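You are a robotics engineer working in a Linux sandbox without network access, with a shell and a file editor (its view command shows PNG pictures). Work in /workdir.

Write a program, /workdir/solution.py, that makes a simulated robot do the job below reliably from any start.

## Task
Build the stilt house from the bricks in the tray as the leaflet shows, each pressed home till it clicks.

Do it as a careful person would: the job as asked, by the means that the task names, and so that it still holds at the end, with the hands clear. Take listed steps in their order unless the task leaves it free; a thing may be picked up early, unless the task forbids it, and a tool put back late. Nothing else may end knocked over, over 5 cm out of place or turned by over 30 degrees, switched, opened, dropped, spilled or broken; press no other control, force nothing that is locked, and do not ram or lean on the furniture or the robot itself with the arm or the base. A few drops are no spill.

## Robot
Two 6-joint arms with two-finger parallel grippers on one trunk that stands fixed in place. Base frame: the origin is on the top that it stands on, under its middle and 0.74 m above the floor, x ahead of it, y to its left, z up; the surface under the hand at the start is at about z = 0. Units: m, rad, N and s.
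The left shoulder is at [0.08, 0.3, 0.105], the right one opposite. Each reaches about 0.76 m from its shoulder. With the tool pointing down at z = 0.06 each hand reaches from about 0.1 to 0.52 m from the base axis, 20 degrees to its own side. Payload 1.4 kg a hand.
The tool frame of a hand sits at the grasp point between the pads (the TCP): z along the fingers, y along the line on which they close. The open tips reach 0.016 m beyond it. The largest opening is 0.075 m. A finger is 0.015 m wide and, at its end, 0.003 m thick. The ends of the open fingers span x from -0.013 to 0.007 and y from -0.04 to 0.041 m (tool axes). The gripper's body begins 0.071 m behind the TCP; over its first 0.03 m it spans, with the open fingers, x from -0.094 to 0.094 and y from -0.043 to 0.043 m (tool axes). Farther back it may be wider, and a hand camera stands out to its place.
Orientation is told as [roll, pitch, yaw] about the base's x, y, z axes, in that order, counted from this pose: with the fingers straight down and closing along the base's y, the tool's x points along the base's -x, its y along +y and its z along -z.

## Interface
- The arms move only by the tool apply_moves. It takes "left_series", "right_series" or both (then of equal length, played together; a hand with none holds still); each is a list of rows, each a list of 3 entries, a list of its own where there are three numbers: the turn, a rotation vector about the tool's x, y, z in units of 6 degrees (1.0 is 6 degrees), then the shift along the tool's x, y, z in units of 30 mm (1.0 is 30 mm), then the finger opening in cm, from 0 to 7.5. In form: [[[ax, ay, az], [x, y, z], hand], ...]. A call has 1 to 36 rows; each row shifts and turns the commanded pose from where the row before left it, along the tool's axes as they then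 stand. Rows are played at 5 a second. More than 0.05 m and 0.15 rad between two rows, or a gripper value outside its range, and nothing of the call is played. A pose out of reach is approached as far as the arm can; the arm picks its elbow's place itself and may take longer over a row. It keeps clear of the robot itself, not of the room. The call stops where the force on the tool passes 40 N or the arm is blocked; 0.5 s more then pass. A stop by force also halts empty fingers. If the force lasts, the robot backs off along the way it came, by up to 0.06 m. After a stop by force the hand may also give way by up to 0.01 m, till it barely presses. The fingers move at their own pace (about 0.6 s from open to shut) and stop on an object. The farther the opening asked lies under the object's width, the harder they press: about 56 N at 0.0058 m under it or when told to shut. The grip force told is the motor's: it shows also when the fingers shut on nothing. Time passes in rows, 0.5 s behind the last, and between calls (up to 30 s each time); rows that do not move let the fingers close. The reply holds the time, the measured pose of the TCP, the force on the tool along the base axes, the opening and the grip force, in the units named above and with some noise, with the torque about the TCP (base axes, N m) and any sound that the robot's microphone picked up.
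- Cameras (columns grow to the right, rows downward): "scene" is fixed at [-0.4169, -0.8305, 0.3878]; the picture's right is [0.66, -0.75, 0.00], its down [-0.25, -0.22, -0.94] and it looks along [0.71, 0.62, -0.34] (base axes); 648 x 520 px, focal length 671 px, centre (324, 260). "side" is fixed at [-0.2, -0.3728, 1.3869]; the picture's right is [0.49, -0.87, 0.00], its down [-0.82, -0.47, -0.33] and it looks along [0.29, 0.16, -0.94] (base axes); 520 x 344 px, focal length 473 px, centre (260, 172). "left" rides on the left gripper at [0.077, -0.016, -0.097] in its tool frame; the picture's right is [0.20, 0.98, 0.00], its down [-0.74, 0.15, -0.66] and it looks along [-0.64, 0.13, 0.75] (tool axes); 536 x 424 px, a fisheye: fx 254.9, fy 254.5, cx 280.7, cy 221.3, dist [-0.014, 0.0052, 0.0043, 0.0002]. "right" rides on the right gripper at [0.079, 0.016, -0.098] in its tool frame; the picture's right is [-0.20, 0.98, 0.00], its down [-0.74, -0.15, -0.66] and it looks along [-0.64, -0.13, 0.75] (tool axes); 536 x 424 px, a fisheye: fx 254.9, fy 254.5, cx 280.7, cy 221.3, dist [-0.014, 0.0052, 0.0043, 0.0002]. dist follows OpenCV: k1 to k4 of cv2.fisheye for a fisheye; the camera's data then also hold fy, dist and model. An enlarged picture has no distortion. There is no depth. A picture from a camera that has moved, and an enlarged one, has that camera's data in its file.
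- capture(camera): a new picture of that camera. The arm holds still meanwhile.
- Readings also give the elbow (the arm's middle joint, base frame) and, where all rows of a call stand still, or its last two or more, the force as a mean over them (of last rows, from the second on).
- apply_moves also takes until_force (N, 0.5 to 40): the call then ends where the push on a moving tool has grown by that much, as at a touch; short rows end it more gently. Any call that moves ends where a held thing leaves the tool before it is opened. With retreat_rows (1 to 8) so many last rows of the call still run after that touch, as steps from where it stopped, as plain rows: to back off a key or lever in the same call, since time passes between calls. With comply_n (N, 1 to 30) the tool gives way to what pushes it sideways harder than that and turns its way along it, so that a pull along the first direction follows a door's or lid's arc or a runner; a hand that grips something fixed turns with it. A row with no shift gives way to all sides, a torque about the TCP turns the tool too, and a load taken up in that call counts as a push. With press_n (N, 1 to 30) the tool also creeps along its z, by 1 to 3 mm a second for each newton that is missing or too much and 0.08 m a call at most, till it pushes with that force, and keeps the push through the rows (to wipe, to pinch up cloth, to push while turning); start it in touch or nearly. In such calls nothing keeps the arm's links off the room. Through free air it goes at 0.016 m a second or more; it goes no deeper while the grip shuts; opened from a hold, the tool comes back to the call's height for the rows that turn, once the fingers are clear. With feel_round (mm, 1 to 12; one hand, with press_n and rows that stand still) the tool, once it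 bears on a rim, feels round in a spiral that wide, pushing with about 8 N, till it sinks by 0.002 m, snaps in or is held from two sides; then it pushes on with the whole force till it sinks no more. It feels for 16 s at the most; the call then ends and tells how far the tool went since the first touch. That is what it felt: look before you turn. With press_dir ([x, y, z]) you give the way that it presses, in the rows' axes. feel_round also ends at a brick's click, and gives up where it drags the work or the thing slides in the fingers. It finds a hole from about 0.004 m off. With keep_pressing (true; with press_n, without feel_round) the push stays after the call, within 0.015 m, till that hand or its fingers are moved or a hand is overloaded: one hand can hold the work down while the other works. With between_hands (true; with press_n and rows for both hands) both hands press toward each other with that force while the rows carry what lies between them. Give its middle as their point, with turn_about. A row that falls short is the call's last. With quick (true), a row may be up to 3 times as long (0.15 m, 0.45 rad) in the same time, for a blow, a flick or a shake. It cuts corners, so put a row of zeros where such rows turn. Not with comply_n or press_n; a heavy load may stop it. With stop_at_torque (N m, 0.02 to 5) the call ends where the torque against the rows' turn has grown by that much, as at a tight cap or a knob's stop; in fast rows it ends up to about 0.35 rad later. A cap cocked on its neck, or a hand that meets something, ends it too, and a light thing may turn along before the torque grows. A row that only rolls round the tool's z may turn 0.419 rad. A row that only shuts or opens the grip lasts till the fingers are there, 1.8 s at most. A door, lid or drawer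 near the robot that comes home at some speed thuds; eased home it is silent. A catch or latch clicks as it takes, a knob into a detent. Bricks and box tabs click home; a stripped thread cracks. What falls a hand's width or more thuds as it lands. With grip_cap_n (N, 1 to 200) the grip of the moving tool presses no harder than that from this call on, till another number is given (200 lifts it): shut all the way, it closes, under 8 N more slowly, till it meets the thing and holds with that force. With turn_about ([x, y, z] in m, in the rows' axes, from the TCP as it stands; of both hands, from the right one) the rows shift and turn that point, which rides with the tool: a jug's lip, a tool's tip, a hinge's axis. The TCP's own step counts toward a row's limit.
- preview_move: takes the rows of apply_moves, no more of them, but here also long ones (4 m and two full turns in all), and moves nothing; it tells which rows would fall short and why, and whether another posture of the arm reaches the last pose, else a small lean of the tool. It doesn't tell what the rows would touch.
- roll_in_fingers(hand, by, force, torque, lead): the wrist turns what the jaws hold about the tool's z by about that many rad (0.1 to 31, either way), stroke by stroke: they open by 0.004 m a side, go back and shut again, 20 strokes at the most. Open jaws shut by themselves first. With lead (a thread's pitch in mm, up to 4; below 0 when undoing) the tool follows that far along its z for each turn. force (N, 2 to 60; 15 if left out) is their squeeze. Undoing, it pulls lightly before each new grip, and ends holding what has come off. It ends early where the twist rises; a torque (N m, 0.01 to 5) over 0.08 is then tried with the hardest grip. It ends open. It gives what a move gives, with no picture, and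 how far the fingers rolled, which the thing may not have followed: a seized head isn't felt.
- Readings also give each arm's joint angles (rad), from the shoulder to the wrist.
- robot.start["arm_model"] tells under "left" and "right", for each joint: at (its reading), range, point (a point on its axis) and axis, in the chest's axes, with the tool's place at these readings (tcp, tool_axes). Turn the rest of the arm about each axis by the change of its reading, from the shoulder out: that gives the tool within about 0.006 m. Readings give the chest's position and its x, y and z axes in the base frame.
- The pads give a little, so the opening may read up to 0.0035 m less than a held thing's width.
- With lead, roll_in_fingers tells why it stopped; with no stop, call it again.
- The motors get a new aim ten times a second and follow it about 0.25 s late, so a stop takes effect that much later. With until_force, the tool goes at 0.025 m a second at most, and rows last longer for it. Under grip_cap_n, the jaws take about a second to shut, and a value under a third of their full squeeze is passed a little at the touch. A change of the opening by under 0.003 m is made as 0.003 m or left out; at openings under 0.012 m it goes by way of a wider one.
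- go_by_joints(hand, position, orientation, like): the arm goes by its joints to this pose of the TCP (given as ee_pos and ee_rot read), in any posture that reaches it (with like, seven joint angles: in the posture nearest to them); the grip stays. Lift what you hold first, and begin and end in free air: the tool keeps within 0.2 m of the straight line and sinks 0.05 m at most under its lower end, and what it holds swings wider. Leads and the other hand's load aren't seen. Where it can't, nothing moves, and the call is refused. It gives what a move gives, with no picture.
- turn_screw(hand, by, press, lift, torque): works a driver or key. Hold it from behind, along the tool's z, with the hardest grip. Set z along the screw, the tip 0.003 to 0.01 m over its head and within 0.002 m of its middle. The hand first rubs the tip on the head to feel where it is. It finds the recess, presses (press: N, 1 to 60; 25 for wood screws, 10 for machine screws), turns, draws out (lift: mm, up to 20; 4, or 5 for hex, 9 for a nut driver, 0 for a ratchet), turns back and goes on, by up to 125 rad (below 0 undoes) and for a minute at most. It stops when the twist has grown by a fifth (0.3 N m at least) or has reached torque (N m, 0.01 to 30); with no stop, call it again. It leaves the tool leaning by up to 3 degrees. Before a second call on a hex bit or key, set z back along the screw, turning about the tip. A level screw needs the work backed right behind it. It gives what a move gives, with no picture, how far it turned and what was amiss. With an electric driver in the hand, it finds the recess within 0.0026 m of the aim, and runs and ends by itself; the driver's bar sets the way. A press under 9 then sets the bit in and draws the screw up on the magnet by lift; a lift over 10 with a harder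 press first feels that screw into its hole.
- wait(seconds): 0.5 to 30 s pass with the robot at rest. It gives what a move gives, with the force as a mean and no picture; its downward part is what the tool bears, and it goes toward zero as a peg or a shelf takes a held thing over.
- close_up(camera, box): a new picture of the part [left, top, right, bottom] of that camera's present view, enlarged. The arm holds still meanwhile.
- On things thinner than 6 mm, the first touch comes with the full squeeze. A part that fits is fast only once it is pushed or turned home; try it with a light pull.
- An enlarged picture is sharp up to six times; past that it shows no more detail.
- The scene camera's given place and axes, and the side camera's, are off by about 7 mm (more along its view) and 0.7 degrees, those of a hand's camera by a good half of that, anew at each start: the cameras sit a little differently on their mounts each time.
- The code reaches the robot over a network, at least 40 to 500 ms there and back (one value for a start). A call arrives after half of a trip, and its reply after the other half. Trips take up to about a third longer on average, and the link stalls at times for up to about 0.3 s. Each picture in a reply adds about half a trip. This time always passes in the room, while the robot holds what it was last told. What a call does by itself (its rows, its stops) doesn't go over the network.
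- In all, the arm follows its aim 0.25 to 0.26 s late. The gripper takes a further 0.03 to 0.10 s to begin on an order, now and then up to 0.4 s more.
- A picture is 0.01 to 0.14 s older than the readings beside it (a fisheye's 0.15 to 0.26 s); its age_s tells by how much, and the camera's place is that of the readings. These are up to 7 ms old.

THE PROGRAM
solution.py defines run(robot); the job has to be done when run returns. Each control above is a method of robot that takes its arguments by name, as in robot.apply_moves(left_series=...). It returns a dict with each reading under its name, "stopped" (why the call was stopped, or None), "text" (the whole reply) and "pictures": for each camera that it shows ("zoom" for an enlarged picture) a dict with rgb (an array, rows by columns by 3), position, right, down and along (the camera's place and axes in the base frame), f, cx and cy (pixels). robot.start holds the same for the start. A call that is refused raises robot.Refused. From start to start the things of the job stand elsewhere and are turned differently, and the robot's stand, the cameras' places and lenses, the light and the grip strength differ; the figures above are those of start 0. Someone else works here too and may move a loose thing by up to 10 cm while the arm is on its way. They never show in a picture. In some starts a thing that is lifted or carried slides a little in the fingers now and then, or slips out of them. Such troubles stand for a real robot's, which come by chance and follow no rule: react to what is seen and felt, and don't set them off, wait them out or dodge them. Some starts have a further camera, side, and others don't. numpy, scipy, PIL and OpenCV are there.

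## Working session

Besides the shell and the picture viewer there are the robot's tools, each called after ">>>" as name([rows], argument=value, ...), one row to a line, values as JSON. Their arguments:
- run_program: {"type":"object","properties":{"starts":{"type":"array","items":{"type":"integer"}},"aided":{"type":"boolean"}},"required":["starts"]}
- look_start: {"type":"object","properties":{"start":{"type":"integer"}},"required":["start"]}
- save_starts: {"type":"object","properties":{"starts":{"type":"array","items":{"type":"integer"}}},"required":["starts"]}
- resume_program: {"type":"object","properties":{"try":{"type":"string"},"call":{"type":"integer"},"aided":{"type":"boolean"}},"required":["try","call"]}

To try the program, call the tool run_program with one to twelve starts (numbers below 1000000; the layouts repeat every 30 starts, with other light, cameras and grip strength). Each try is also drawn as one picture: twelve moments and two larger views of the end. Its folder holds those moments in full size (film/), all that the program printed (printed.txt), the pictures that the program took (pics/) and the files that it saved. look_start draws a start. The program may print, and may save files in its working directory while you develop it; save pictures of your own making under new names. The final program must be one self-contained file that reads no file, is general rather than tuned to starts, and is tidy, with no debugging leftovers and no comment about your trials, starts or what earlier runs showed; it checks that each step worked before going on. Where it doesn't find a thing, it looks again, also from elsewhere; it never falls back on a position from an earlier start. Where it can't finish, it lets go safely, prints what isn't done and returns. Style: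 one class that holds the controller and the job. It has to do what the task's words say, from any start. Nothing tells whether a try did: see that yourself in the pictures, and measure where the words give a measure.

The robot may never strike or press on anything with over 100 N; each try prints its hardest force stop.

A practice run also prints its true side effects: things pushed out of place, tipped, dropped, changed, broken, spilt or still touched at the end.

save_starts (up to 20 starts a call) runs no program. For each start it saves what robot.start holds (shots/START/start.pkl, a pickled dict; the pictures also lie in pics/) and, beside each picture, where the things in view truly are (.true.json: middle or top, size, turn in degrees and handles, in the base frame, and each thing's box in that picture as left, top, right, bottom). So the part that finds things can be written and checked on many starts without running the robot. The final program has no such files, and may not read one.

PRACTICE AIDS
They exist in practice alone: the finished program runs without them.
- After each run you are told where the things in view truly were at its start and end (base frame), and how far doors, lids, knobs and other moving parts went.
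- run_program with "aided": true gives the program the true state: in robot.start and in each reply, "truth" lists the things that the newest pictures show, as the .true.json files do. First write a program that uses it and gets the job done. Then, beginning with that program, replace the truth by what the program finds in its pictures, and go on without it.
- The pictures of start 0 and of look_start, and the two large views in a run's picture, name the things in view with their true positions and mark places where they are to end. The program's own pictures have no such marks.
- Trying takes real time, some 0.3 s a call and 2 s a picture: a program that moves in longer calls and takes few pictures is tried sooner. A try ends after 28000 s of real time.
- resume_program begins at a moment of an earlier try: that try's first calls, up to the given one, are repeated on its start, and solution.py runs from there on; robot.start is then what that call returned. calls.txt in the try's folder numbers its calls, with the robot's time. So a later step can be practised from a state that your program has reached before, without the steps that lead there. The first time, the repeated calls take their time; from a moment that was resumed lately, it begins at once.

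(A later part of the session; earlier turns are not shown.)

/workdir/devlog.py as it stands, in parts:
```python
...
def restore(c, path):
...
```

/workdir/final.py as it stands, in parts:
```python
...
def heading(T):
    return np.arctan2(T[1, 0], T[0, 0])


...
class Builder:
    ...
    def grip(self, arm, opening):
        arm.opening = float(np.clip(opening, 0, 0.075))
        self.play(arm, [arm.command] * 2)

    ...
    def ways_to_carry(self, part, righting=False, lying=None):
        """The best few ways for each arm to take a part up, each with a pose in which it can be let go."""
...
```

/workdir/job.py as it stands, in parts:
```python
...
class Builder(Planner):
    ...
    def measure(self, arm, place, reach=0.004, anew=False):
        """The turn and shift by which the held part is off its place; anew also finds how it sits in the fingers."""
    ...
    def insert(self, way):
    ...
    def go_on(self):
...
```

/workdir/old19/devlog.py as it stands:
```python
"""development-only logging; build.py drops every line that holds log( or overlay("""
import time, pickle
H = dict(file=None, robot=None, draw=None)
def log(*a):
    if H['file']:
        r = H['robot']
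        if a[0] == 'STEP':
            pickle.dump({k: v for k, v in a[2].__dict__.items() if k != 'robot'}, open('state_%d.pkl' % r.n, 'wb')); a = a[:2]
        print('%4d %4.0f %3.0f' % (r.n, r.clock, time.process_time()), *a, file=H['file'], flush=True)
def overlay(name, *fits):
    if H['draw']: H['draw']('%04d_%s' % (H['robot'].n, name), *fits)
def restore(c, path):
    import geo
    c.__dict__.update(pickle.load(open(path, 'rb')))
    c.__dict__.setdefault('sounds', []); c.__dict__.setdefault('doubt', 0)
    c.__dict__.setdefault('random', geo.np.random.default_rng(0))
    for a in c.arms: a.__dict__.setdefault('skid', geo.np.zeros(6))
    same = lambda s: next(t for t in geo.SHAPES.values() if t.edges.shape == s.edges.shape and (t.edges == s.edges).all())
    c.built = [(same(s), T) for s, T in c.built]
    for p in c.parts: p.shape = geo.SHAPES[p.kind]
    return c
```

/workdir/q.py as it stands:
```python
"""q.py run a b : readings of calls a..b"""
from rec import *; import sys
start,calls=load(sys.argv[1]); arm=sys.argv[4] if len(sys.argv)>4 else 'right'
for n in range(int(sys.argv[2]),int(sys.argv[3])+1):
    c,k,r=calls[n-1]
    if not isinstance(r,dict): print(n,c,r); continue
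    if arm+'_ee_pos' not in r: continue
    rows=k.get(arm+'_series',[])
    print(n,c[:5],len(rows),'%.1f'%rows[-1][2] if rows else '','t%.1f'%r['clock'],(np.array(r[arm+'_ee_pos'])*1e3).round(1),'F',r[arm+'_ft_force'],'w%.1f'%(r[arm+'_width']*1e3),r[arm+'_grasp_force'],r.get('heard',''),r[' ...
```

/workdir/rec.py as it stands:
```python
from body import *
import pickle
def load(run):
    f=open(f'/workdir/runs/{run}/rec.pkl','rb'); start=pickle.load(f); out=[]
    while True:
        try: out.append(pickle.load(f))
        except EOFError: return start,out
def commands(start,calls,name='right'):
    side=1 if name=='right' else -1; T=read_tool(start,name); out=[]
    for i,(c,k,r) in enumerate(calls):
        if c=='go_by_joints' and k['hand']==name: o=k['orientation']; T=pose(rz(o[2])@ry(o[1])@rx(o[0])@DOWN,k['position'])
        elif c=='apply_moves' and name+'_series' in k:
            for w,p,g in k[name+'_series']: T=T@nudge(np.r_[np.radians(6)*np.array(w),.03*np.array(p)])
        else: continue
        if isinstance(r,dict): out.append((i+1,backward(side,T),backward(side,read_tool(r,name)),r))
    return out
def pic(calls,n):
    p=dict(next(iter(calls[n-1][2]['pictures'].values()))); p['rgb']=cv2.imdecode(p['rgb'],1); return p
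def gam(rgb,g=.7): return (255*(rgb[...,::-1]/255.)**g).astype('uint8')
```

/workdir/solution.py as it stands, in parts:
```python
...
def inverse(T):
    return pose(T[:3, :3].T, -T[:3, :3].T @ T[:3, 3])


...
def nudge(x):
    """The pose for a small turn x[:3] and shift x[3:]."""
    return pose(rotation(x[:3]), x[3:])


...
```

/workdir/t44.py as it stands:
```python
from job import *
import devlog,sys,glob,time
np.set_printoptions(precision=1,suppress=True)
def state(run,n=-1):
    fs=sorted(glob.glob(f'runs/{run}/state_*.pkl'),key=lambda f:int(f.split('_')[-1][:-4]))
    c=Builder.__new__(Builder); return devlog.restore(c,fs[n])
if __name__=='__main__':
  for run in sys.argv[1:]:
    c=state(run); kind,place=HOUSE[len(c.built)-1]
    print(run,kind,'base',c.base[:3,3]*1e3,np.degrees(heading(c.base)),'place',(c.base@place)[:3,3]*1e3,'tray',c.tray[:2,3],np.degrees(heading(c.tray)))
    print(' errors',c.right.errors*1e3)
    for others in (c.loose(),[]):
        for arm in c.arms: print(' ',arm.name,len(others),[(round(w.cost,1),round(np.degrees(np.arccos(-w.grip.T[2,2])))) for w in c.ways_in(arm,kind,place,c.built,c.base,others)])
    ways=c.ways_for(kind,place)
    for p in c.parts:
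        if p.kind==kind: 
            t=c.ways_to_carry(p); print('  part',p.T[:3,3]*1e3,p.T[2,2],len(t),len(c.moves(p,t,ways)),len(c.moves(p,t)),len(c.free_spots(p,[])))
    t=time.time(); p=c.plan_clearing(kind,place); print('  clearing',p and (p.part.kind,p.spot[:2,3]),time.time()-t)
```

```bash
cd /workdir && awk '$1>=810 && $1<=885' runs/035_start186/log.txt | cut -c1-150 | sed 's/ None//' | awk '{$2="";$3="";print}' | grep -v "push [23]" | head -70;  grep -n "tips\|FAST\|inspect" runs/035_start186/log.txt | awk '$2>345 && $2<490' | cut -c1-120
```

```text
810   push 18 [0.0, -0.4, 21.4] [0.14, 0.07, 0.04] tilt [ 5.34 16.23 -6.61 6.5 -1.73 1.42]
811   measure 0.41 off [ 2.72 13.66 -4.01 0.28 -0. 0.25] level -4.4 F21 house [ 8.19 0.45 -2.6 -2.88]
812   push 18 [-2.3, 1.5, 21.3] [0.11, -0.36, -0.04] tilt [ 2.11 22.34 -4.63 9.16 0.26 0.45]
813   push 18 click [-0.4, -3.3, 20.3] [0.26, -0.22, 0.21] tilt [ 2.78 25.23 -8.13 5.35 -3.26 3.47]
814   push 18 [-1.6, -1.1, 20.9] [0.13, -0.25, 0.04] tilt [ 1.25 21.34 -2.99 6.39 -1.43 1.88]
815   push 0 [-0.2, -0.9, -0.6] [0.1, -0.04, 0.04] tilt [-1.44 -0.45 4.65 0.37 -0.57 -0.57]
818   glance 0.42 [-4.71 1.76 0.3 1.34]
818   inspect 0.54 [ 1.09 -0.69 0.47 0.66 -0.23 0.72]
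818   SET grey 1 0.7
818   FAST 1
818   STEP 15
818   PLAN blue ('blue', 'right', 'direct', array([273.4 , 46.61]), np.float64(2.5), 'lean 27')
821   blob beige [459. 13. 8.] size 0.43 spread 0.039 ('0.22', np.float64(1.0), array([0.86, 0.25]))
822   rows 0.59 0.29 276 274
822   locate 0.59 [-0.16 0.01 14.58 -1.55 3.23 1.33]
824   locate 0.58 [-0.12 0.06 0.41 -0.27 0.19 0.41]
825   rehearse [ 7.78 -4.1 -1.81 -0.21 -0.3 -1.79]
826   at grip [-0.94 1.2 1.8 -0.14 0.17 0.57]
827   width 30.7 of 31.6 55.7
830   held 0.55 [ 0.31 4.16 3.51 -0.3 -0.56 -1.64]
830   measure 0.47 off [ 12.54 -7.95 3.35 -10.59 0.13 49.92] level 45.3 F1 house [-4.46 0.14 0.32 -0.7 ]
831   rehearse [ 0.59 3.16 -0.87 0.88 0.76 0.04]
832   measure 0.46 off [ 0.74 0.21 -10.87 -0.87 -1.3 8.86] level 4.4 F1 house [11.8 -2.23 -0.04 -0.54]
834   measure 0.46 off [-6.59 -5.97 4.08 -4.17 -0.24 4.04] level -0.6 F14 house [-2.25 0. -0.03 -0.53]
836   measure 0.46 off [-2.39 0.14 1.19 -1.15 -0.38 0.85] level -3.7 F10 house [ 0.05 -0.01 0.28 0.14]
837   push 6 click [-2.3, -0.1, 9.2] [-0.04, -0.01, -0.02] tilt [-0.9 6.25 -1.65 2.01 -0.66 -0.2 ]
838   push 0 [0.1, 0.4, 0.1] [-0.04, -0.01, 0.0] tilt [ 1.85 -0.75 -0.08 0.14 -1.16 -0.95]
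841   glance 0.45 [-5.16 2.03 0.4 0.82]
841   inspect 0.47 [ 2.6 -0.3 1.77 -0.83 0.15 0.92]
841   SET blue 1 0.9
841   tips [ 48. -48. 30.1] 0.013 3.3075304211173013
844   glance 0.46 [ 7.86 -2.45 -1.3 0.42]
846   push 6 [0.4, 0.4, 10.6] [0.0, 0.08, -0.03] tilt [-0.32 -1.43 0.94 0.26 0.15 -0.49]
847   push 12 [-2.2, -0.2, 15.8] [-0.04, 0.15, 0.01] tilt [-4.24 -1.44 2.06 0.31 0.02 0.55]
848   push 18 [1.7, 0.1, 22.3] [0.02, 0.26, -0.01] tilt [-4.34 -3.32 -0.91 -0.56 0.91 0.97]
849   push 18 click [0.2, 2.1, 22.7] [-0.07, 0.17, -0.04] tilt [-4.21 -1.46 4.06 -2.32 2.98 1.05]
850   push 18 [0.9, 1.0, 22.3] [-0.03, 0.26, -0.02] tilt [-4.31 -3.29 1.08 -0.4 0.78 1.07]
851   push 0 [0.6, 0.4, 2.0] [0.04, -0.01, 0.01] tilt [ 2.72 1.39 0.8 0.96 -0.7 -1.57]
852   FAST 1
852   tips [ 48. -56. 30.1] 0.0 3.3032878039619966
855   glance 0.39 [-4.01 -1.02 -0.78 0.21]
857   push 6 [0.2, 0.5, 11.3] [-0.03, 0.09, 0.0] tilt [-1.73 -4.28 1.97 -0.06 0.25 -0.34]
858   push 12 [-0.9, 0.3, 16.0] [-0.03, 0.05, 0.0] tilt [-2.71 -5.23 4.01 0.15 0.31 0.34]
859   push 18 [-0.2, 0.6, 23.6] [-0.1, 0.16, -0.01] tilt [-4.7 -5.18 2.06 -0.42 0.82 1.23]
860   push 18 pop [-2.6, 0.5, 22.2] [-0.09, 0.07, -0.06] tilt [-4.62 -4.3 6.05 -2.44 3.05 1.01]
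861   push 18 [0.9, -0.6, 22.9] [-0.05, 0.13, 0.04] tilt [-2.73 -4.11 -0. 2.05 -2.11 1.06]
862   push 18 [-1.6, -0.1, 22.0] [-0.05, 0.08, 0.02] tilt [-13.15 6.73 6.18 3.26 3. 1.16]
863   push 18 [1.9, 2.1, 23.2] [-0.12, 0.1, -0.02] tilt [-1.67 -5.13 3.98 -1.95 -0.96 2.26]
875   push 0 [-1.5, -1.1, -0.1] [-0.01, 0.01, 0.02] tilt [ 5.33 -0.38 4.7 1.15 -0.71 -1.28]
876   tips [ -0. -56. 24.09] 0.0 3.2869255485433193
879   glance 0.42 [-0.66 0.87 -0.62 -0.25]
881   push 6 [-0.6, -1.0, 7.0] [0.03, 0.01, 0.03] tilt [-5.78 -7.81 -0.47 -0.34 0.03 1.87]
882   push 12 click [-0.7, 0.1, 10.9] [-0.02, -0.03, 0.05] tilt [-36.03 -3.3 4.22 0.09 5.11 6.89]
883   push 0 [-0.4, 0.1, -2.5] [0.02, 0.0, 0.05] tilt [-32.9 1.51 5.16 1.46 4.62 5.1 ]
884   tips [ 0. 40. 100.5] 0.0 3.991989992098429
249: 363  535  38    tips [-32.  -16.   36.5] 0.013 3.3509178894807836
270: 387  572  39    tips [32.  48.  30.1] 0.013 3.3103277184609134
296: 416  616  39    tips [-32.   48.   36.5] 0.013 3.458459130179122
317: 440  653  39 FAST 1
348: 481  728  44    inspect 0.52 [-3.62 -1.86 -0.9   0.03 -0.1   0.12]
350: 481  728  44 FAST 1
```

```bash
cd /workdir && cat > hybrid.py <<'E'
"""resume inside a step: replay recorded replies from the last STEP state up to call N, then go live"""
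import pickle, glob, cv2, dev, devlog
from job import *
class Hybrid:
    def __init__(s, robot, run, N):
        s.live=dev.Rec(robot) if robot else None; s.Refused=robot.Refused if robot else KeyError; s.N=N; s.clock=0
        s.n=max(n for n in (int(f.split('_')[-1][:-4]) for f in glob.glob(f'/workdir/runs/{run}/state_*.pkl')) if n<=N)
        s.state=f'/workdir/runs/{run}/state_{s.n}.pkl'
        s.f=open(f'/workdir/runs/{run}/rec.pkl','rb'); s.start=pickle.load(s.f)
        for _ in range(s.n): pickle.load(s.f)
    def __getattr__(s,name):
        def f(**k):
            s.n+=1
            if s.n>s.N:
                if not s.live: raise KeyboardInterrupt
                r=getattr(s.live,name)(**k)
            else:
                n,kk,r=pickle.load(s.f)
                assert n==name,(s.n,n,name)
                if kk!=k: log('DIFFERS',s.n)
                for p in r.get('pictures',{}).values(): p['rgb']=cv2.imdecode(p['rgb'],cv2.IMREAD_UNCHANGED)
            s.clock=r.get('clock',s.clock)
            return r
        return f
def start(robot,run,N,cls=Builder):
    r=Hybrid(robot,run,N); devlog.H.update(file=dev.LOG,robot=r,draw=dev.overlay)
    c=cls.__new__(cls); c.robot=r; return devlog.restore(c,r.state)
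E
cat > x1.py <<'E'
import sys; sys.path.insert(0,'/workdir')
import os; os.environ['OMP_NUM_THREADS']=os.environ['OPENBLAS_NUM_THREADS']='1'
from hybrid import *; import traceback
cv2.setNumThreads(1)
class X(Builder):
    def press_held(s,arm,place,level):
        s.place=place; return super().press_held(arm,place,level)
    def push(s,arm,T,point,force):
        if s.robot.n>=s.robot.N:
            P=s.base@s.place; P[:3,3]=point
            def go(x,F,m=True):
                log('TRY',x,F); Builder.push(s,arm,P@nudge(np.array(x)*1e-3)@inverse(P)@T,point,F)
                if m: s.measure(arm,s.place)
            for F in (18,5):
                for ax,a in ((2,20),(2,45),(3,4.5),(4,4.5),(0,25),(1,25)):
                    for sg in (1,-1):
                        x=np.zeros(6); x[ax]=sg*a; go(x,F)
                go(np.zeros(6),24)
            raise KeyboardInterrupt
        return super().push(arm,T,point,force)
def run(robot):
    try: start(robot,'035_start186',269,X).go_on()
    except BaseException: log(traceback.format_exc())
E
mkdir -p /tmp/x && cd /tmp/x && python3 -c "
import sys; sys.path.insert(0,'/workdir')
import x1; x1.run(None)"; tail -22 log.txt | cut -c1-160; cd /workdir; cp x1.py solution.py
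```

```text
    self.press(arm, base @ place @ shift(z=0.001) @ inverse(held.T), apply(base @ place, studs.mean(0)), len(studs), sunk)
    ~~~~~~~~~~^^^^^^^^^^^^^^^^^^^^^^^^^^^^^^^^^^^^^^^^^^^^^^^^^^^^^^^^^^^^^^^^^^^^^^^^^^^^^^^^^^^^^^^^^^^^^^^^^^^^^^^^^^^^
  File "/workdir/job.py", line 397, in press
    felt = self.push(arm, aside, point, force)
  File "/workdir/x1.py", line 17, in push
    x=np.zeros(6); x[ax]=sg*a; go(x,F)
                               ~~^^^^^
  File "/workdir/x1.py", line 12, in go
    log('TRY',x,F); Builder.push(s,arm,P@nudge(np.array(x)*1e-3)@inverse(P)@T,point,F)
                    ~~~~~~~~~~~~^^^^^^^^^^^^^^^^^^^^^^^^^^^^^^^^^^^^^^^^^^^^^^^^^^^^^^
  File "/workdir/job.py", line 121, in push
    self.play(arm, [*np.linspace(arm.command, q + lead + arm.lean, 4)[1:], q + lead + arm.lean])
    ~~~~~~~~~^^^^^^^^^^^^^^^^^^^^^^^^^^^^^^^^^^^^^^^^^^^^^^^^^^^^^^^^^^^^^^^^^^^^^^^^^^^^^^^^^^^
  File "/workdir/body.py", line 96, in play
    reply = self.call("apply_moves", **{arm.name + "_series": rows[i:i + 36]})
  File "/workdir/body.py", line 58, in call
    reply = getattr(self.robot, control)(**arguments)
  File "/workdir/hybrid.py", line 15, in f
    if not s.live: raise KeyboardInterrupt
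                   ^^^^^^^^^^^^^^^^^^^^^^^
KeyboardInterrupt
```

```bash
cd /workdir && grep -c DIFFERS /tmp/x/log.txt; grep -v "^ *File\|^  *[~^]\|^    [a-z]" /tmp/x/log.txt | head -30 | tail -8 | cut -c1-150; cmp x1.py solution.py
```

```text
0
 266  404   2    push 6 None [-0.4, -1.1, 9.4] [0.13, 0.15, 0.02] tilt [-0.64  2.29  3.13 -0.07 -0.64 -1.94]
 267  406   2    push 12 None [1.5, -0.2, 16.1] [0.09, 0.22, -0.03] tilt [ 1.38  4.18  3.24 -0.01 -0.66 -0.66]
 268  407   2    push 18 None [-2.6, -2.2, 20.4] [0.36, -0.18, -0.03] tilt [ 2.33  4.15  1.27  0.15 -0.67  3.34]
 269  407   3    measure 0.47 off [-0.5  -3.58 -4.41  0.11 -0.05  0.41] level -4.2 F20 house [ 2.12  1.2  -0.14 -2.36]
 269  407   3 TRY [ 0.  0. 20.  0.  0.  0.] 18
 270  407   3 Traceback (most recent call last):
KeyboardInterrupt
```

>>> resume_program(try="035_start186", call=269)

```text
start 186: the program ran to its end; ended at 455 s after 52 calls; force stops 0; side effects: house is still touched; picture: runs/036_start186/film.png
truly, at the start (base frame, m): green base plate middle [0.378, -0.122, 0.009], turned 78.0 degrees; brown two-by-two brick middle [0.303, -0.423, 0.016], turned 92.0 degrees; brown two-by-two brick middle [0.388, -0.518, 0.012], turned -175.0 degrees; brown two-by-two brick middle [0.401, 0.278, 0.012], turned 130.0 degrees; brown two-by-two brick middle [0.3, -0.272, 0.016], turned 92.0 degrees; beige three-by-six building plate middle [0.367, -0.392, 0.009], turned 92.0 degrees; beige three-by-six building plate middle [0.4, 0.191, 0.009], turned 46.0 degrees; white one-by-four window frame middle [0.08, 0.107, 0.021], turned 76.0 degrees; white one-by-four window frame middle [0.426, -0.419, 0.025], turned 93.0 degrees; yellow one-by-four window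 frame middle [0.306, 0.194, 0.025], turned 128.0 degrees; yellow one-by-four window frame middle [0.231, 0.188, 0.025], turned 87.0 degrees; red three-by-four sloped brick middle [0.395, -0.284, 0.016], turned -111.0 degrees; red three-by-four sloped brick middle [0.399, 0.057, 0.016], turned 119.0 degrees; black two-by-four building plate middle [0.24, -0.407, 0.009], turned 88.0 degrees; grey two-by-two sloped brick middle [0.227, -0.274, 0.016], turned 25.0 degrees; blue two-by-two brick middle [0.29, 0.041, 0.016], turned -15.0 degrees
truly, at the end (base frame, m): green base plate middle [0.378, -0.124, 0.009], turned 79.0 degrees; brown two-by-two brick middle [0.419, -0.165, 0.022], turned 169.0 degrees; brown two-by-two brick middle [0.369, -0.089, 0.022], turned -11.0 degrees; brown two-by-two brick middle [0.356, -0.152, 0.022], turned 169.0 degrees; brown two-by-two brick middle [0.432, -0.102, 0.022], turned 169.0 degrees; beige three-by-six building plate middle [0.399, -0.103, 0.035], turned 169.0 degrees; beige three-by-six building plate middle [0.4, 0.191, 0.009], turned 45.0 degrees; white one-by-four window frame middle [0.08, 0.107, 0.021], turned 76.0 degrees; white one-by-four window frame middle [0.426, -0.419, 0.025], turned 93.0 degrees; yellow one-by-four window frame middle [0.306, 0.194, 0.025], turned 128.0 degrees; yellow one-by-four window frame middle [0.231, 0.188, 0.025], turned 87.0 degrees; red three-by-four sloped brick middle [0.395, -0.284, 0.016], turned -111.0 degrees; red three-by-four sloped brick middle [0.399, 0.057, 0.016], turned 119.0 degrees; black two-by-four building plate middle [0.24, -0.408, 0.009], turned 88.0 degrees; grey two-by-two sloped brick middle [0.227, -0.274, 0.016], turned 25.0 degrees; blue two-by-two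 brick middle [0.29, 0.041, 0.016], turned -15.0 degrees
```

```bash
cd /workdir && cp final_032.py solution.py; awk '$1>=269' runs/036_start186/log.txt | grep "TRY\|push \|measure " | grep -v "self\.\|File" | awk '{$1="";$2="";$3="";print}' | tr -s ' ' | sed 's/ None//; s/tilt.*//; s/house.*//; s/measure [0-9.]* //' | paste - - - | tr -s '\t ' ' ' | cut -c1-170 | head -32
```

```text
 off [-0.5 -3.58 -4.41 0.11 -0.05 0.41] level -4.2 F20 TRY [ 0. 0. 20. 0. 0. 0.] 18 push 18 click [-2.0, -1.1, 19.2] [0.28, -0.12, -0.15] 
 off [ 1.18 -6.36 -4.04 0.1 -0.03 0.31] level -4.5 F19 TRY [ 0. 0. -20. 0. 0. 0.] 18 push 18 [1.7, 0.2, 22.1] [0.1, 0.11, 0.16] 
 off [ 1.44 -6.6 -4.02 0.11 -0.03 0.28] level -4.5 F22 TRY [ 0. 0. 45. 0. 0. 0.] 18 push 18 [-0.6, -1.3, 21.3] [0.07, 0.02, -0.37] 
 off [ 1.15 -6.57 -3.87 0.09 -0.02 0.25] level -4.5 F21 TRY [ 0. 0. -45. 0. 0. 0.] 18 push 18 [2.9, 0.4, 22.2] [0.04, 0.27, 0.34] 
 off [ 2.41 -7.49 -4.22 0.09 -0.05 0.19] level -4.7 F22 TRY [0. 0. 0. 4.5 0. 0. ] 18 push 18 [3.6, -0.1, 22.6] [0.13, 0.19, 0.01] 
 off [-3.37 0.03 -4.69 0.06 -0.07 0.05] level -4.5 F23 TRY [ 0. 0. 0. -4.5 0. 0. ] 18 push 18 [-4.9, -1.9, 19.8] [0.56, -0.33, -0.11] 
 off [ 5.85 -12.71 -3.89 0.11 -0.1 0.11] level -5.0 F20 TRY [0. 0. 0. 0. 4.5 0. ] 18 push 18 [3.5, 2.3, 22.5] [-0.19, 0.22, -0.08] 
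 off [-3.08 -4.55 -4.01 0.07 0.02 -0.12] level -4.8 F22 TRY [ 0. 0. 0. 0. -4.5 0. ] 18 push 18 [-3.1, -2.7, 20.1] [0.21, -0.11, -0.03] 
 off [ 1.89 -7.93 -3.6 0.1 -0.01 -0.11] level -5.0 F20 TRY [25. 0. 0. 0. 0. 0.] 18 push 18 [-1.0, -3.3, 19.9] [0.58, -0.09, 0.0] 
 off [ 6.04 -11.75 -3.7 0.1 -0.04 -0.14] level -5.2 F20 TRY [-25. 0. 0. 0. 0. 0.] 18 push 18 [3.4, 1.0, 21.9] [-0.16, 0.11, -0.03] 
 off [-2.15 -1.4 -3.87 0.06 0.05 -0.35] level -4.9 F22 TRY [ 0. 25. 0. 0. 0. 0.] 18 push 18 [4.6, 1.2, 22.9] [-0.18, 0.4, 0.01] 
 off [-4.59 3.99 -4.05 -0.01 0.03 -0.33] level -5.0 F23 TRY [ 0. -25. 0. 0. 0. 0.] 18 push 18 [-2.1, -2.1, 20.0] [0.38, -0.41, -0.17] 
 off [ 6.99 -16.65 -3.27 0.15 -0.03 -0.22] level -5.5 F20 TRY [0. 0. 0. 0. 0. 0.] 24 push 24 [4.3, 0.6, 27.5] [-0.08, 0.17, 0.03] 
 off [ 4.72 -13.77 -4.04 0.06 -0.06 -0.52] level -5.6 F28 TRY [ 0. 0. 20. 0. 0. 0.] 5 push 5 [-0.7, 0.3, 7.9] [0.15, 0.0, -0.12] 
 off [ 1.05 -9.29 -3.14 0.15 0.03 -0.37] level -5.3 F8 TRY [ 0. 0. -20. 0. 0. 0.] 5 push 5 [2.9, 0.7, 9.4] [0.04, 0.1, 0.1] 
 off [ 0.72 -8.79 -2.72 0.14 -0.01 -0.32] level -5.2 F9 TRY [ 0. 0. 45. 0. 0. 0.] 5 push 5 [-2.0, -1.5, 6.9] [0.24, -0.07, -0.34] 
 off [ 0.78 -9.14 -3.01 0.17 0.02 -0.3 ] level -5.2 F7 TRY [ 0. 0. -45. 0. 0. 0.] 5 push 5 [5.5, 1.6, 10.8] [-0.06, 0.29, 0.4] 
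 off [ 0.92 -8.73 -2.9 0.15 0.02 -0.29] level -5.2 F11 TRY [0. 0. 0. 4.5 0. 0. ] 5 push 5 [5.0, 1.1, 10.4] [0.09, 0.11, 0.04] 
 off [-2.46 -3.44 -3.63 0.1 0.07 -0.32] level -5.0 F10 TRY [ 0. 0. 0. -4.5 0. 0. ] 5 push 5 [-5.3, -3.2, 6.4] [0.22, -0.34, -0.02] 
 off [ 2.19 -7.4 -3.91 0.12 -0. -0.38] level -5.2 F6 TRY [0. 0. 0. 0. 4.5 0. ] 5 push 5 [5.3, 3.2, 10.3] [-0.25, 0.33, 0.04] 
 off [-1.68 -6.16 -3.64 0.15 0.01 -0.29] level -5.0 F10 TRY [ 0. 0. 0. 0. -4.5 0. ] 5 push 5 [-3.8, -4.1, 6.0] [0.24, -0.34, -0.01] 
 off [ 0.56 -7.51 -4.03 0.13 0.01 -0.45] level -5.3 F6 TRY [25. 0. 0. 0. 0. 0.] 5 push 5 [-1.3, -2.4, 6.7] [0.31, -0.06, 0.04] 
 off [ 6.68 -8.32 -3.99 0.12 -0.02 -0.45] level -5.4 F7 TRY [-25. 0. 0. 0. 0. 0.] 5 push 5 [5.7, 2.8, 10.6] [-0.33, 0.31, 0.02] 
 off [-4.49 -2.79 -3.42 0.15 0.06 -0.3 ] level -4.9 F11 TRY [ 0. 25. 0. 0. 0. 0.] 5 push 5 [4.7, 1.5, 10.1] [0.08, 0.19, 0.05] 
 off [-5.98 1.67 -3.78 0.11 0.07 -0.34] level -4.9 F10 TRY [ 0. -25. 0. 0. 0. 0.] 5 push 5 [-3.7, -1.7, 6.4] [0.22, -0.36, -0.01] 
 off [ 5. -7.66 -5.07 0.02 -0.1 -0.49] level -5.4 F6 TRY [0. 0. 0. 0. 0. 0.] 24 push 24 [2.4, 1.1, 27.3] [0.04, 0.07, 0.01] 
 off [ 5.91 -14.6 -4.48 0.12 -0.01 -0.64] level -5.8 F27 
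```

```bash
cd /workdir; awk '$1>=266 && $1<=613' runs/035_start192/log.txt | grep "PLAN\|TROUBLE\|at grip\|width\|locate" | sed 's/array//g; s/np.float64//g; s/ None//g' | awk '{$2="";$3="";print}' | tr -s ' ' | cut -c1-120 | head -75
```

```text
270 PLAN beige ('beige', 'right', ([ 280.28, -350.59]), ([317.69, 129.6 ]), (3.7), 'lean 15')
273 locate 0.54 [ 0.64 0.5 5.78 -3.82 -0.14 2.63]
275 locate 0.49 [ 0.93 0.89 -0.8 0.54 0.27 0.36]
278 at grip [ 0.87 0.87 -0.68 1.02 1.16 4.57]
279 at grip [-4.53 -0.01 -2.74 0.02 2.86 4.12]
280 at grip [-0.69 3.88 -6.45 0.34 1.97 4.24]
281 width 50.8 of 47.6 56.0
282 TROUBLE the beige part isn't between the fingers
293 PLAN beige ('beige', 'right', ([ 280.28, -350.59]), ([314.42, 129.73]), (4.3), 'lean 15')
296 locate 0.52 [ 0.59 0.44 8.03 2.82 -3. -0.99]
298 locate 0.49 [0.97 0.81 1.56 0.54 0.29 1.18]
300 at grip [-2.08 3.46 -0.49 1.12 0.23 4.03]
301 at grip [-6.14 0.61 2.27 0.29 3.11 3.97]
302 at grip [-0.63 5.42 -2.36 0.25 1.14 3.87]
303 width 50.8 of 47.6 56.1
304 TROUBLE the beige part isn't between the fingers
316 PLAN beige False
365 PLAN beige ('beige', 'right', ([ 280.28, -350.59]), ([317.88, 128.12]), (5.2), 'lean 15')
368 locate 0.52 [ 0.73 0.26 2.55 -2.06 -0.46 2.62]
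370 locate 0.49 [ 1.24 0.15 -5.11 2.68 -0.08 1.63]
372 at grip [ 1.54 -0.22 5.03 -0.28 0.81 3.6 ]
373 at grip [ 2.48 -1.22 1.18 0.58 1.3 3.29]
374 at grip [-2.21 0.86 -1.79 -0.91 3.01 3.38]
375 width 50.8 of 47.6 55.7
376 TROUBLE the beige part isn't between the fingers
386 PLAN beige ('beige', 'right', ([ 280.28, -350.59]), ([318.5 , 127.58]), (5.8), 'lean 15')
389 locate 0.52 [ 0.49 0.45 1.41 -1.55 -1.19 -1.78]
391 locate 0.51 [ 0.82 0.63 4.62 -1.18 1.83 0.14]
393 at grip [2.1 0.41 0.28 0.69 1.93 5.15]
394 at grip [-0.26 -3.47 5.96 -0.86 3.32 5.26]
395 at grip [4.06 5.31 0.39 0.11 1.95 4.9 ]
396 width 50.8 of 47.6 56.5
397 TROUBLE the beige part isn't between the fingers
407 PLAN beige ('yellow', 'right', ([ 280.27, -350.64]), ([232.89, 42.58]), (-0.9), 'lean 0')
410 locate 0.47 [ 0.6 0.49 -7.65 -5.64 1.1 2.71]
412 locate 0.48 [ 0.42 0.64 3.33 -1.69 -1.94 -1.02]
414 at grip [ 4.66 -1.8 0.59 -1.09 -0.29 1.23]
415 width 14.7 of 15.6 56.1
421 PLAN beige
453 PLAN beige ('beige', 'right', ([ 363.41, -649.73]), ([315.76, 128.22]), (6.1), 'lean 15')
456 locate 0.50 [ 0.69 0.48 -0.97 0.2 -0.34 -0.31]
458 locate 0.49 [ 1.06 0.44 -2.95 2.63 -0.82 1.28]
460 at grip [-2.72 0.54 1.03 -0.88 0.5 4.32]
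461 at grip [ 0.78 0.49 3.03 -0.53 1.5 4.15]
462 at grip [ 4.72 1.4 3.12 -0.56 1.51 4.07]
463 width 50.8 of 47.6 55.9
464 TROUBLE the beige part isn't between the fingers
474 PLAN beige ('beige', 'right', ([ 383.41, -649.52]), ([318.59, 127.06]), (6.8), 'lean 15')
477 locate 0.52 [ 0.42 0.53 -0.18 -1.51 -0.5 -1.33]
479 locate 0.51 [ 0.61 0.97 6.09 -1.86 1.83 -1.26]
481 at grip [ 1.51 0.4 -1.65 0.67 0.11 6.47]
481 TROUBLE the fingers don't get down round a part
492 PLAN beige
568 PLAN beige ('beige', 'right', ([ 382.16, -529.53]), ([318.37, 128.26]), (6.6), 'lean 15')
572 locate 0.50 [ 0.36 0.28 5.03 -4.08 0.98 3.03]
574 locate 0.49 [ 0.5 0.35 0.64 -0.32 0.05 -0.16]
577 at grip [-1.49 -2.81 2.63 -0.09 0.17 3.74]
578 at grip [ 1.84 -11.78 4.54 -0.55 -0.05 3.39]
579 at grip [ 3.34 -11.8 2.57 -0.49 -0.75 3.2 ]
580 width 51.1 of 47.6 56.4
581 TROUBLE the beige part isn't between the fingers
591 PLAN beige ('beige', 'right', ([ 382.16, -529.53]), ([313.98, 129.29]), (5.5), 'lean 15')
594 locate 0.52 [ 0.5 0.4 -6.27 3.14 -2.67 -0.35]
596 locate 0.50 [ 0.85 0.86 2.66 0.19 0.15 -0.24]
598 at grip [-2.4 -2.46 -2.05 -0.23 1.17 5.7 ]
599 at grip [-3.82 3.49 -0.08 -0.44 1.99 5.24]
600 at grip [ 1.45 4.39 -5.72 -0.58 1.3 5.5 ]
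601 width 50.8 of 47.6 56.0
602 TROUBLE the beige part isn't between the fingers
613 PLAN beige
```

```bash
cd /workdir && cat sh.py | head -30; python3 sh.py 035_start192 272 274 @0275
```

```text
"""sh.py run n1 n2 ... : recorded pictures (numbers) or overlay files (names) side by side -> v/a.jpg"""
from rec import *; import sys,glob
run=sys.argv[1]; start,calls=load(run); ims=[]
for a in sys.argv[2:]:
    if a.isdigit():
        im=gam(pic(calls,int(a))['rgb'],.65); im=cv2.resize(im,(int(500*im.shape[1]/im.shape[0]),500)); cv2.putText(im,a,(4,20),0,.7,(0,255,255),2)
    else: im=cv2.imread(glob.glob(f'/workdir/runs/{run}/*{a[1:]}_*.jpg')[0])
    ims.append(im)
rows=[[]]
for im in ims:
    if sum(i.shape[1] for i in rows[-1])+im.shape[1]>1650: rows.append([])
    rows[-1].append(im)
rows=[np.hstack(r) for r in rows]; W=max(r.shape[1] for r in rows)
cv2.imwrite('/workdir/v/a.jpg',np.vstack([np.pad(r,((0,0),(0,W-r.shape[1]),(0,0))) for r in rows]))Traceback (most recent call last):
  File "/workdir/sh.py", line 6, in <module>
    im=gam(pic(calls,int(a))['rgb'],.65); im=cv2.resize(im,(int(500*im.shape[1]/im.shape[0]),500)); cv2.putText(im,a,(4,20),0,.7,(0,255,255),2)
           ~~~^^^^^^^^^^^^^^
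  File "/workdir/rec.py", line 18, in pic
    p=dict(next(iter(calls[n-1][2]['pictures'].values()))); p['rgb']=cv2.imdecode(p['rgb'],1); return p
           ~~~~^^^^^^^^^^^^^^^^^^^^^^^^^^^^^^^^^^^^^^^^^^
StopIteration
```

View /workdir/v/a.jpg

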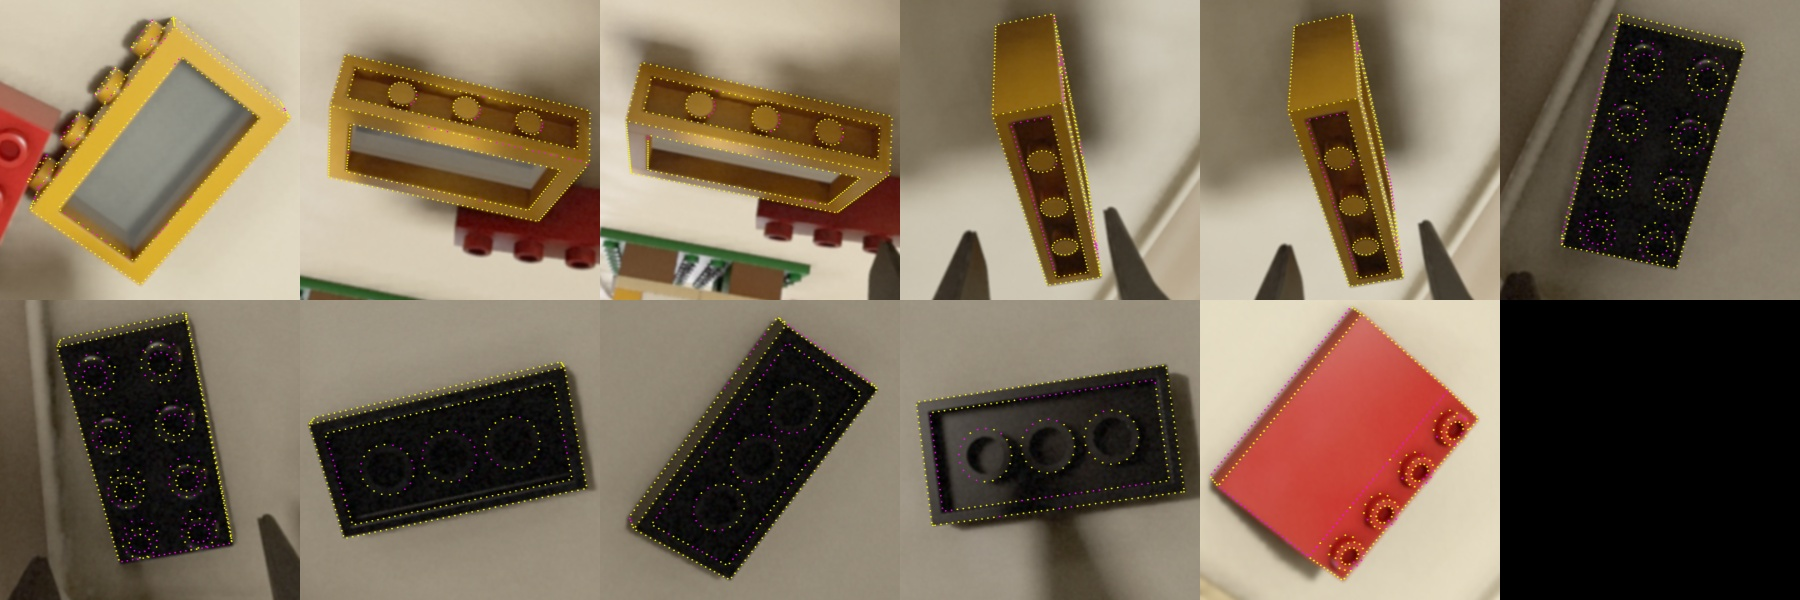

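```bash
cd /workdir && python3 sh.py 035_start192 273 275 @0275 && python3 q.py 035_start192 276 281 | cut -c1-220; python3 - <<'E'
from t44 import *
c=state('035_start192'); print(c.tray[:2,3]*1e3, np.degrees(heading(c.tray)))
p=[p for p in c.parts if p.kind=='beige'][0]; print((inverse(c.tray)@p.T)[:3,3]*1e3, np.degrees(heading(p.T)))
c.tried=[]
for t in c.ways_to_carry(p): print(t.arm.name,round(t.cost,1),t.grip.width,t.opening,t.grip.T[:3,3]*1e3,round(np.degrees(np.arccos(-t.grip.T[2,2]))))
E
```

```text
276 apply 10 6.2 t407.1 [314.6 128.1  31.4] F [3.8, 6.5, 1.0] w61.4 0.0   
277 apply 10 6.2 t409.8 [314.8 128.7  32. ] F [5.2, 7.6, 1.5] w61.4 0.0   
278 apply 11 6.2 t412.7 [314.8 127.   27.3] F [4.3, 6.7, 3.1] w61.6 0.3   
279 apply 11 6.2 t415.5 [313.9 125.3  26.6] F [3.7, 6.6, 2.3] w61.6 1.1   
280 apply 12 6.2 t418.6 [314.2 126.2  26.8] F [4.3, 6.5, 3.6] w61.6 0.0   
281 apply 2 0.0 t424.6 [314.1 125.2  26.8] F [-0.4, -0.9, -0.9] w50.8 56.0   
[ 332.1 -520.1] 0.5999999999999999
[ -7.6 649.8  -1.3] -0.8645625045262965
left -1.8 0.0476 0.0616 [ 0.  -0.  17.5] 0
right -1.7 0.0476 0.0616 [-2.8 -0.  18.6] 15
left -1.7 0.0476 0.0616 [ 5.  -0.  17.5] 0
left -1.7 0.0476 0.0616 [-5.  -0.  17.5] 0
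right -1.5 0.0476 0.0616 [-7.8 -0.  18.6] 15
right -1.5 0.0476 0.0616 [ 2.2 -0.  18.6] 15
left -1.4 0.0476 0.0616 [-2.8 -0.  18.6] 15
left -1.3 0.0476 0.0616 [18.  -0.  17.5] 0
left -1.3 0.0476 0.0616 [-18.   -0.   17.5] 0
left -1.3 0.0476 0.0616 [ 2.9 -0.  18.6] 15
left -1.3 0.0476 0.0616 [-7.8 -0.  18.6] 15
right -0.8 0.0476 0.057600000000000005 [-7.8 -0.  18.6] 15
right -0.6 0.0476 0.0546 [-2.8 -0.  18.6] 15
right -0.6 0.0476 0.0546 [-4.6 -0.  18.7] 25
right -0.4 0.0476 0.057600000000000005 [ 2.2 -0.  18.6] 15
right -0.3 0.0476 0.0616 [-18.   -0.   17.5] 0
```

View /workdir/v/a.jpg

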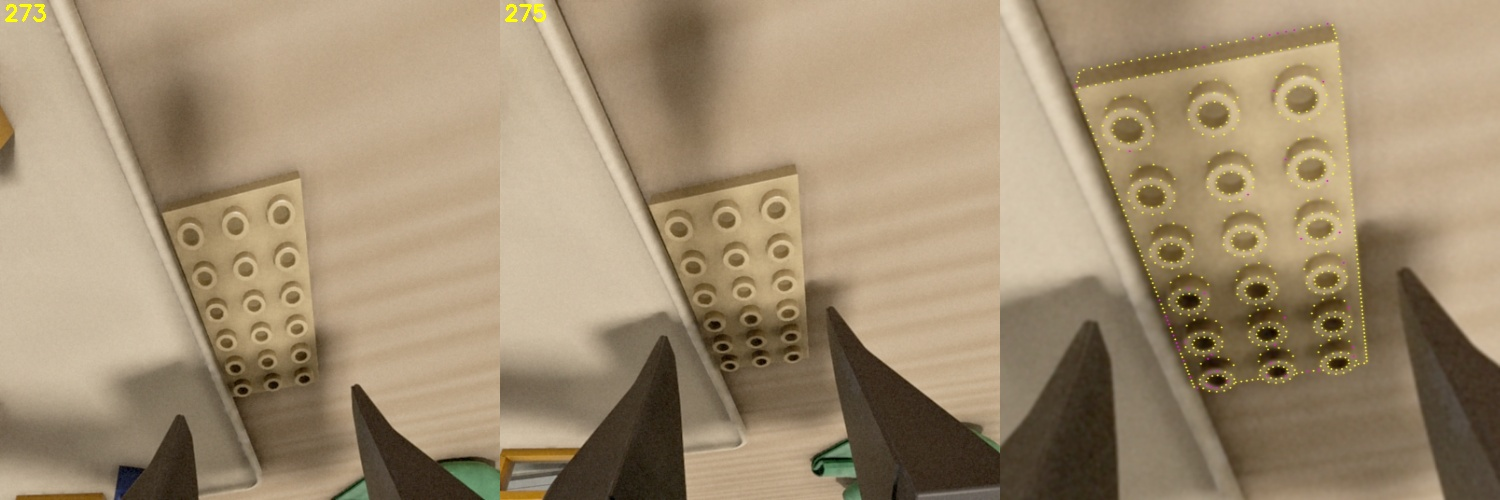

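```bash
cd /workdir && grep -H " tray " runs/035*/log.txt | cut -c15-100; sed -n '/^def find_tray/,/^def [a-z_]*(.*$/p' geo.py; sed -n '/^def find_tray/,$p' geo.py | sed -n '1,80p' | tail -25; cat t47.py
```

```text
181/log.txt:  71   92  13 tray [ 327.98 -268.86] -0.40000000000000013
183/log.txt:  71  112  13 tray [ 347.07 -122.09] 2.7999999999999994
185/log.txt:  71  100  13 tray [ 326.25 -280.21] -0.8000000000000003
186/log.txt:  71   99  13 tray [ 317.97 -115.07] 0.7999999999999998
188/log.txt:  71   95  14 tray [ 344.91 -273.73] -2.220446049250313e-16
190/log.txt:  71  112  13 tray [ 312.38 -160.32] 0.5999999999999999
192/log.txt:  71  100  12 tray [ 332.05 -520.05] 0.5999999999999999
194/log.txt:  71  106  13 tray [ 339.26 -175.92] 0.9999999999999998
196/log.txt:  71   94  13 tray [ 338.16 -218.95] -2.220446049250313e-16
199/log.txt:  71  104  13 tray [ 273.3  -239.77] -1.2000000000000002
def find_tray(views, inside):
    """The pose of the tray round the base plate's middle, with x toward its far side.

    Seen from above, each of its sides is a bright ridge at which the colour changes.
    """
    cell, count = 0.002, 340
    steps = cell * np.arange(-count, count + 1)
    grid = np.stack(np.broadcast_arrays(inside[0] + steps, inside[1] + steps[:, None], RIM), -1)
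    total, weights = 0, 0.05
    for view in views:
        points, free, tones = apply(inverse(view.camera), grid), usable(view), tones_of(view.picture["rgb"])
        pixels, steep = project(view.picture, points), view.camera[2, 3] / norm(points)
        light, redness, _ = cv2.split(cv2.GaussianBlur(sample(tones, pixels), (0, 0), 1))
        ridges = np.minimum(cv2.morphologyEx(light, cv2.MORPH_TOPHAT, np.ones((6, 6))), 0.12)
        weight = (cv2.erode(sample(free, pixels), np.ones((5, 5))) * (steep > 0.3) * steep ** 2)[..., None]
        total, weights = total + weight * np.dstack([ridges, redness, 0 * light + 1]), weights + weight
    ridges, redness, seen = cv2.split((total / weights).astype(np.float32))
    redness = np.clip(redness - seen * np.median(redness[seen > 0.8]), -0.13, 0.13)
    (a, b), (c, d) = np.round([TRAY_HALF / cell, (TRAY_HALF - 0.05) / cell]).astype(int)

    def best_at(degrees):
        turned = cv2.warpAffine(np.dstack([ridges, redness]), cv2.getRotationMatrix2D((count, count), degrees, 1), ridges.shape)
        sides = []
        for axis, run, away in ((1, (1, 2 * b), a), (0, (2 * a, 1), b)):
            line, hue = cv2.split(cv2.blur(turned, run))
            line = np.clip(line - np.maximum(np.roll(line, 4, axis), np.roll(line, -4, axis)), 0, 0.05)
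            change = np.abs(sum(np.roll(hue, k, axis) - np.roll(hue, -k, axis) for k in (3, 5, 7))) / 3
            line = (cv2.GaussianBlur(line, (0, 0), 1.5) + 0.005) * (change + 0.01)
            sides += [np.roll(line, k, axis)[count - d:count + d, count - c:count + c] for k in (away, -away)]
        _, score, _, at = cv2.minMaxLoc(np.prod(sides, 0, float))
        return score, degrees, cell * (at[0] - c), cell * (at[1] - d)

    rough = max(map(best_at, np.arange(-75, 75, 1.0)))[1]
    _, degrees, x, y = max(map(best_at, rough + np.arange(-0.8, 0.9, 0.2)))
    return pose(rz(np.radians(degrees)), (*inside[:2], 0)) @ shift(x, y)
        points, free, tones = apply(inverse(view.camera), grid), usable(view), tones_of(view.picture["rgb"])
        pixels, steep = project(view.picture, points), view.camera[2, 3] / norm(points)
        light, redness, _ = cv2.split(cv2.GaussianBlur(sample(tones, pixels), (0, 0), 1))
        ridges = np.minimum(cv2.morphologyEx(light, cv2.MORPH_TOPHAT, np.ones((6, 6))), 0.12)
        weight = (cv2.erode(sample(free, pixels), np.ones((5, 5))) * (steep > 0.3) * steep ** 2)[..., None]
        total, weights = total + weight * np.dstack([ridges, redness, 0 * light + 1]), weights + weight
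    ridges, redness, seen = cv2.split((total / weights).astype(np.float32))
    redness = np.clip(redness - seen * np.median(redness[seen > 0.8]), -0.13, 0.13)
    (a, b), (c, d) = np.round([TRAY_HALF / cell, (TRAY_HALF - 0.05) / cell]).astype(int)

    def best_at(degrees):
        turned = cv2.warpAffine(np.dstack([ridges, redness]), cv2.getRotationMatrix2D((count, count), degrees, 1), ridges.shape)
        sides = []
        for axis, run, away in ((1, (1, 2 * b), a), (0, (2 * a, 1), b)):
            line, hue = cv2.split(cv2.blur(turned, run))
            line = np.clip(line - np.maximum(np.roll(line, 4, axis), np.roll(line, -4, axis)), 0, 0.05)
            change = np.abs(sum(np.roll(hue, k, axis) - np.roll(hue, -k, axis) for k in (3, 5, 7))) / 3
            line = (cv2.GaussianBlur(line, (0, 0), 1.5) + 0.005) * (change + 0.01)
            sides += [np.roll(line, k, axis)[count - d:count + d, count - c:count + c] for k in (away, -away)]
        _, score, _, at = cv2.minMaxLoc(np.prod(sides, 0, float))
        return score, degrees, cell * (at[0] - c), cell * (at[1] - d)

    rough = max(map(best_at, np.arange(-75, 75, 1.0)))[1]
    _, degrees, x, y = max(map(best_at, rough + np.arange(-0.8, 0.9, 0.2)))
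    return pose(rz(np.radians(degrees)), (*inside[:2], 0)) @ shift(x, y)
from t46 import *
ims=[]
runs=sorted(glob.glob('runs/031*')+glob.glob('runs/028*')+glob.glob('runs/019*'))
for run in runs:
    run=run[5:]
    try: c,vs=views_of(run)
    except Exception as e: print(run,'skip',e); continue
    p=c.base[:3,3]; R,col=ridge(vs,p); t=time.time()
    T=find_tray(vs,p); print(run,(T[:2,3]-c.tray[:2,3])*1e3,'%.1f %.1f'%(np.degrees(heading(T)),np.degrees(heading(c.tray))),'%.1fs'%(time.time()-t))
    b=np.ascontiguousarray(np.clip(col[...,::-1]*1.2,0,255).astype('uint8'))
    cs=(apply(T,[(x*TRAY_HALF[0],y*TRAY_HALF[1],0) for x,y in((1,1),(1,-1),(-1,-1),(-1,1))])[:,:2]-p[:2])/.002+340
    cv2.polylines(b,[cs.astype(np.int32)],True,(0,0,255),1)
    im=b[110:570,225:435]; cv2.putText(im,run[-3:],(2,18),0,.6,(255,0,0),2); ims.append(im)
ims+=[0*ims[0]]*(-len(ims)%9)
cv2.imwrite('v/a.jpg',np.vstack([np.hstack(ims[i:i+9]) for i in range(0,len(ims),9)]))
```

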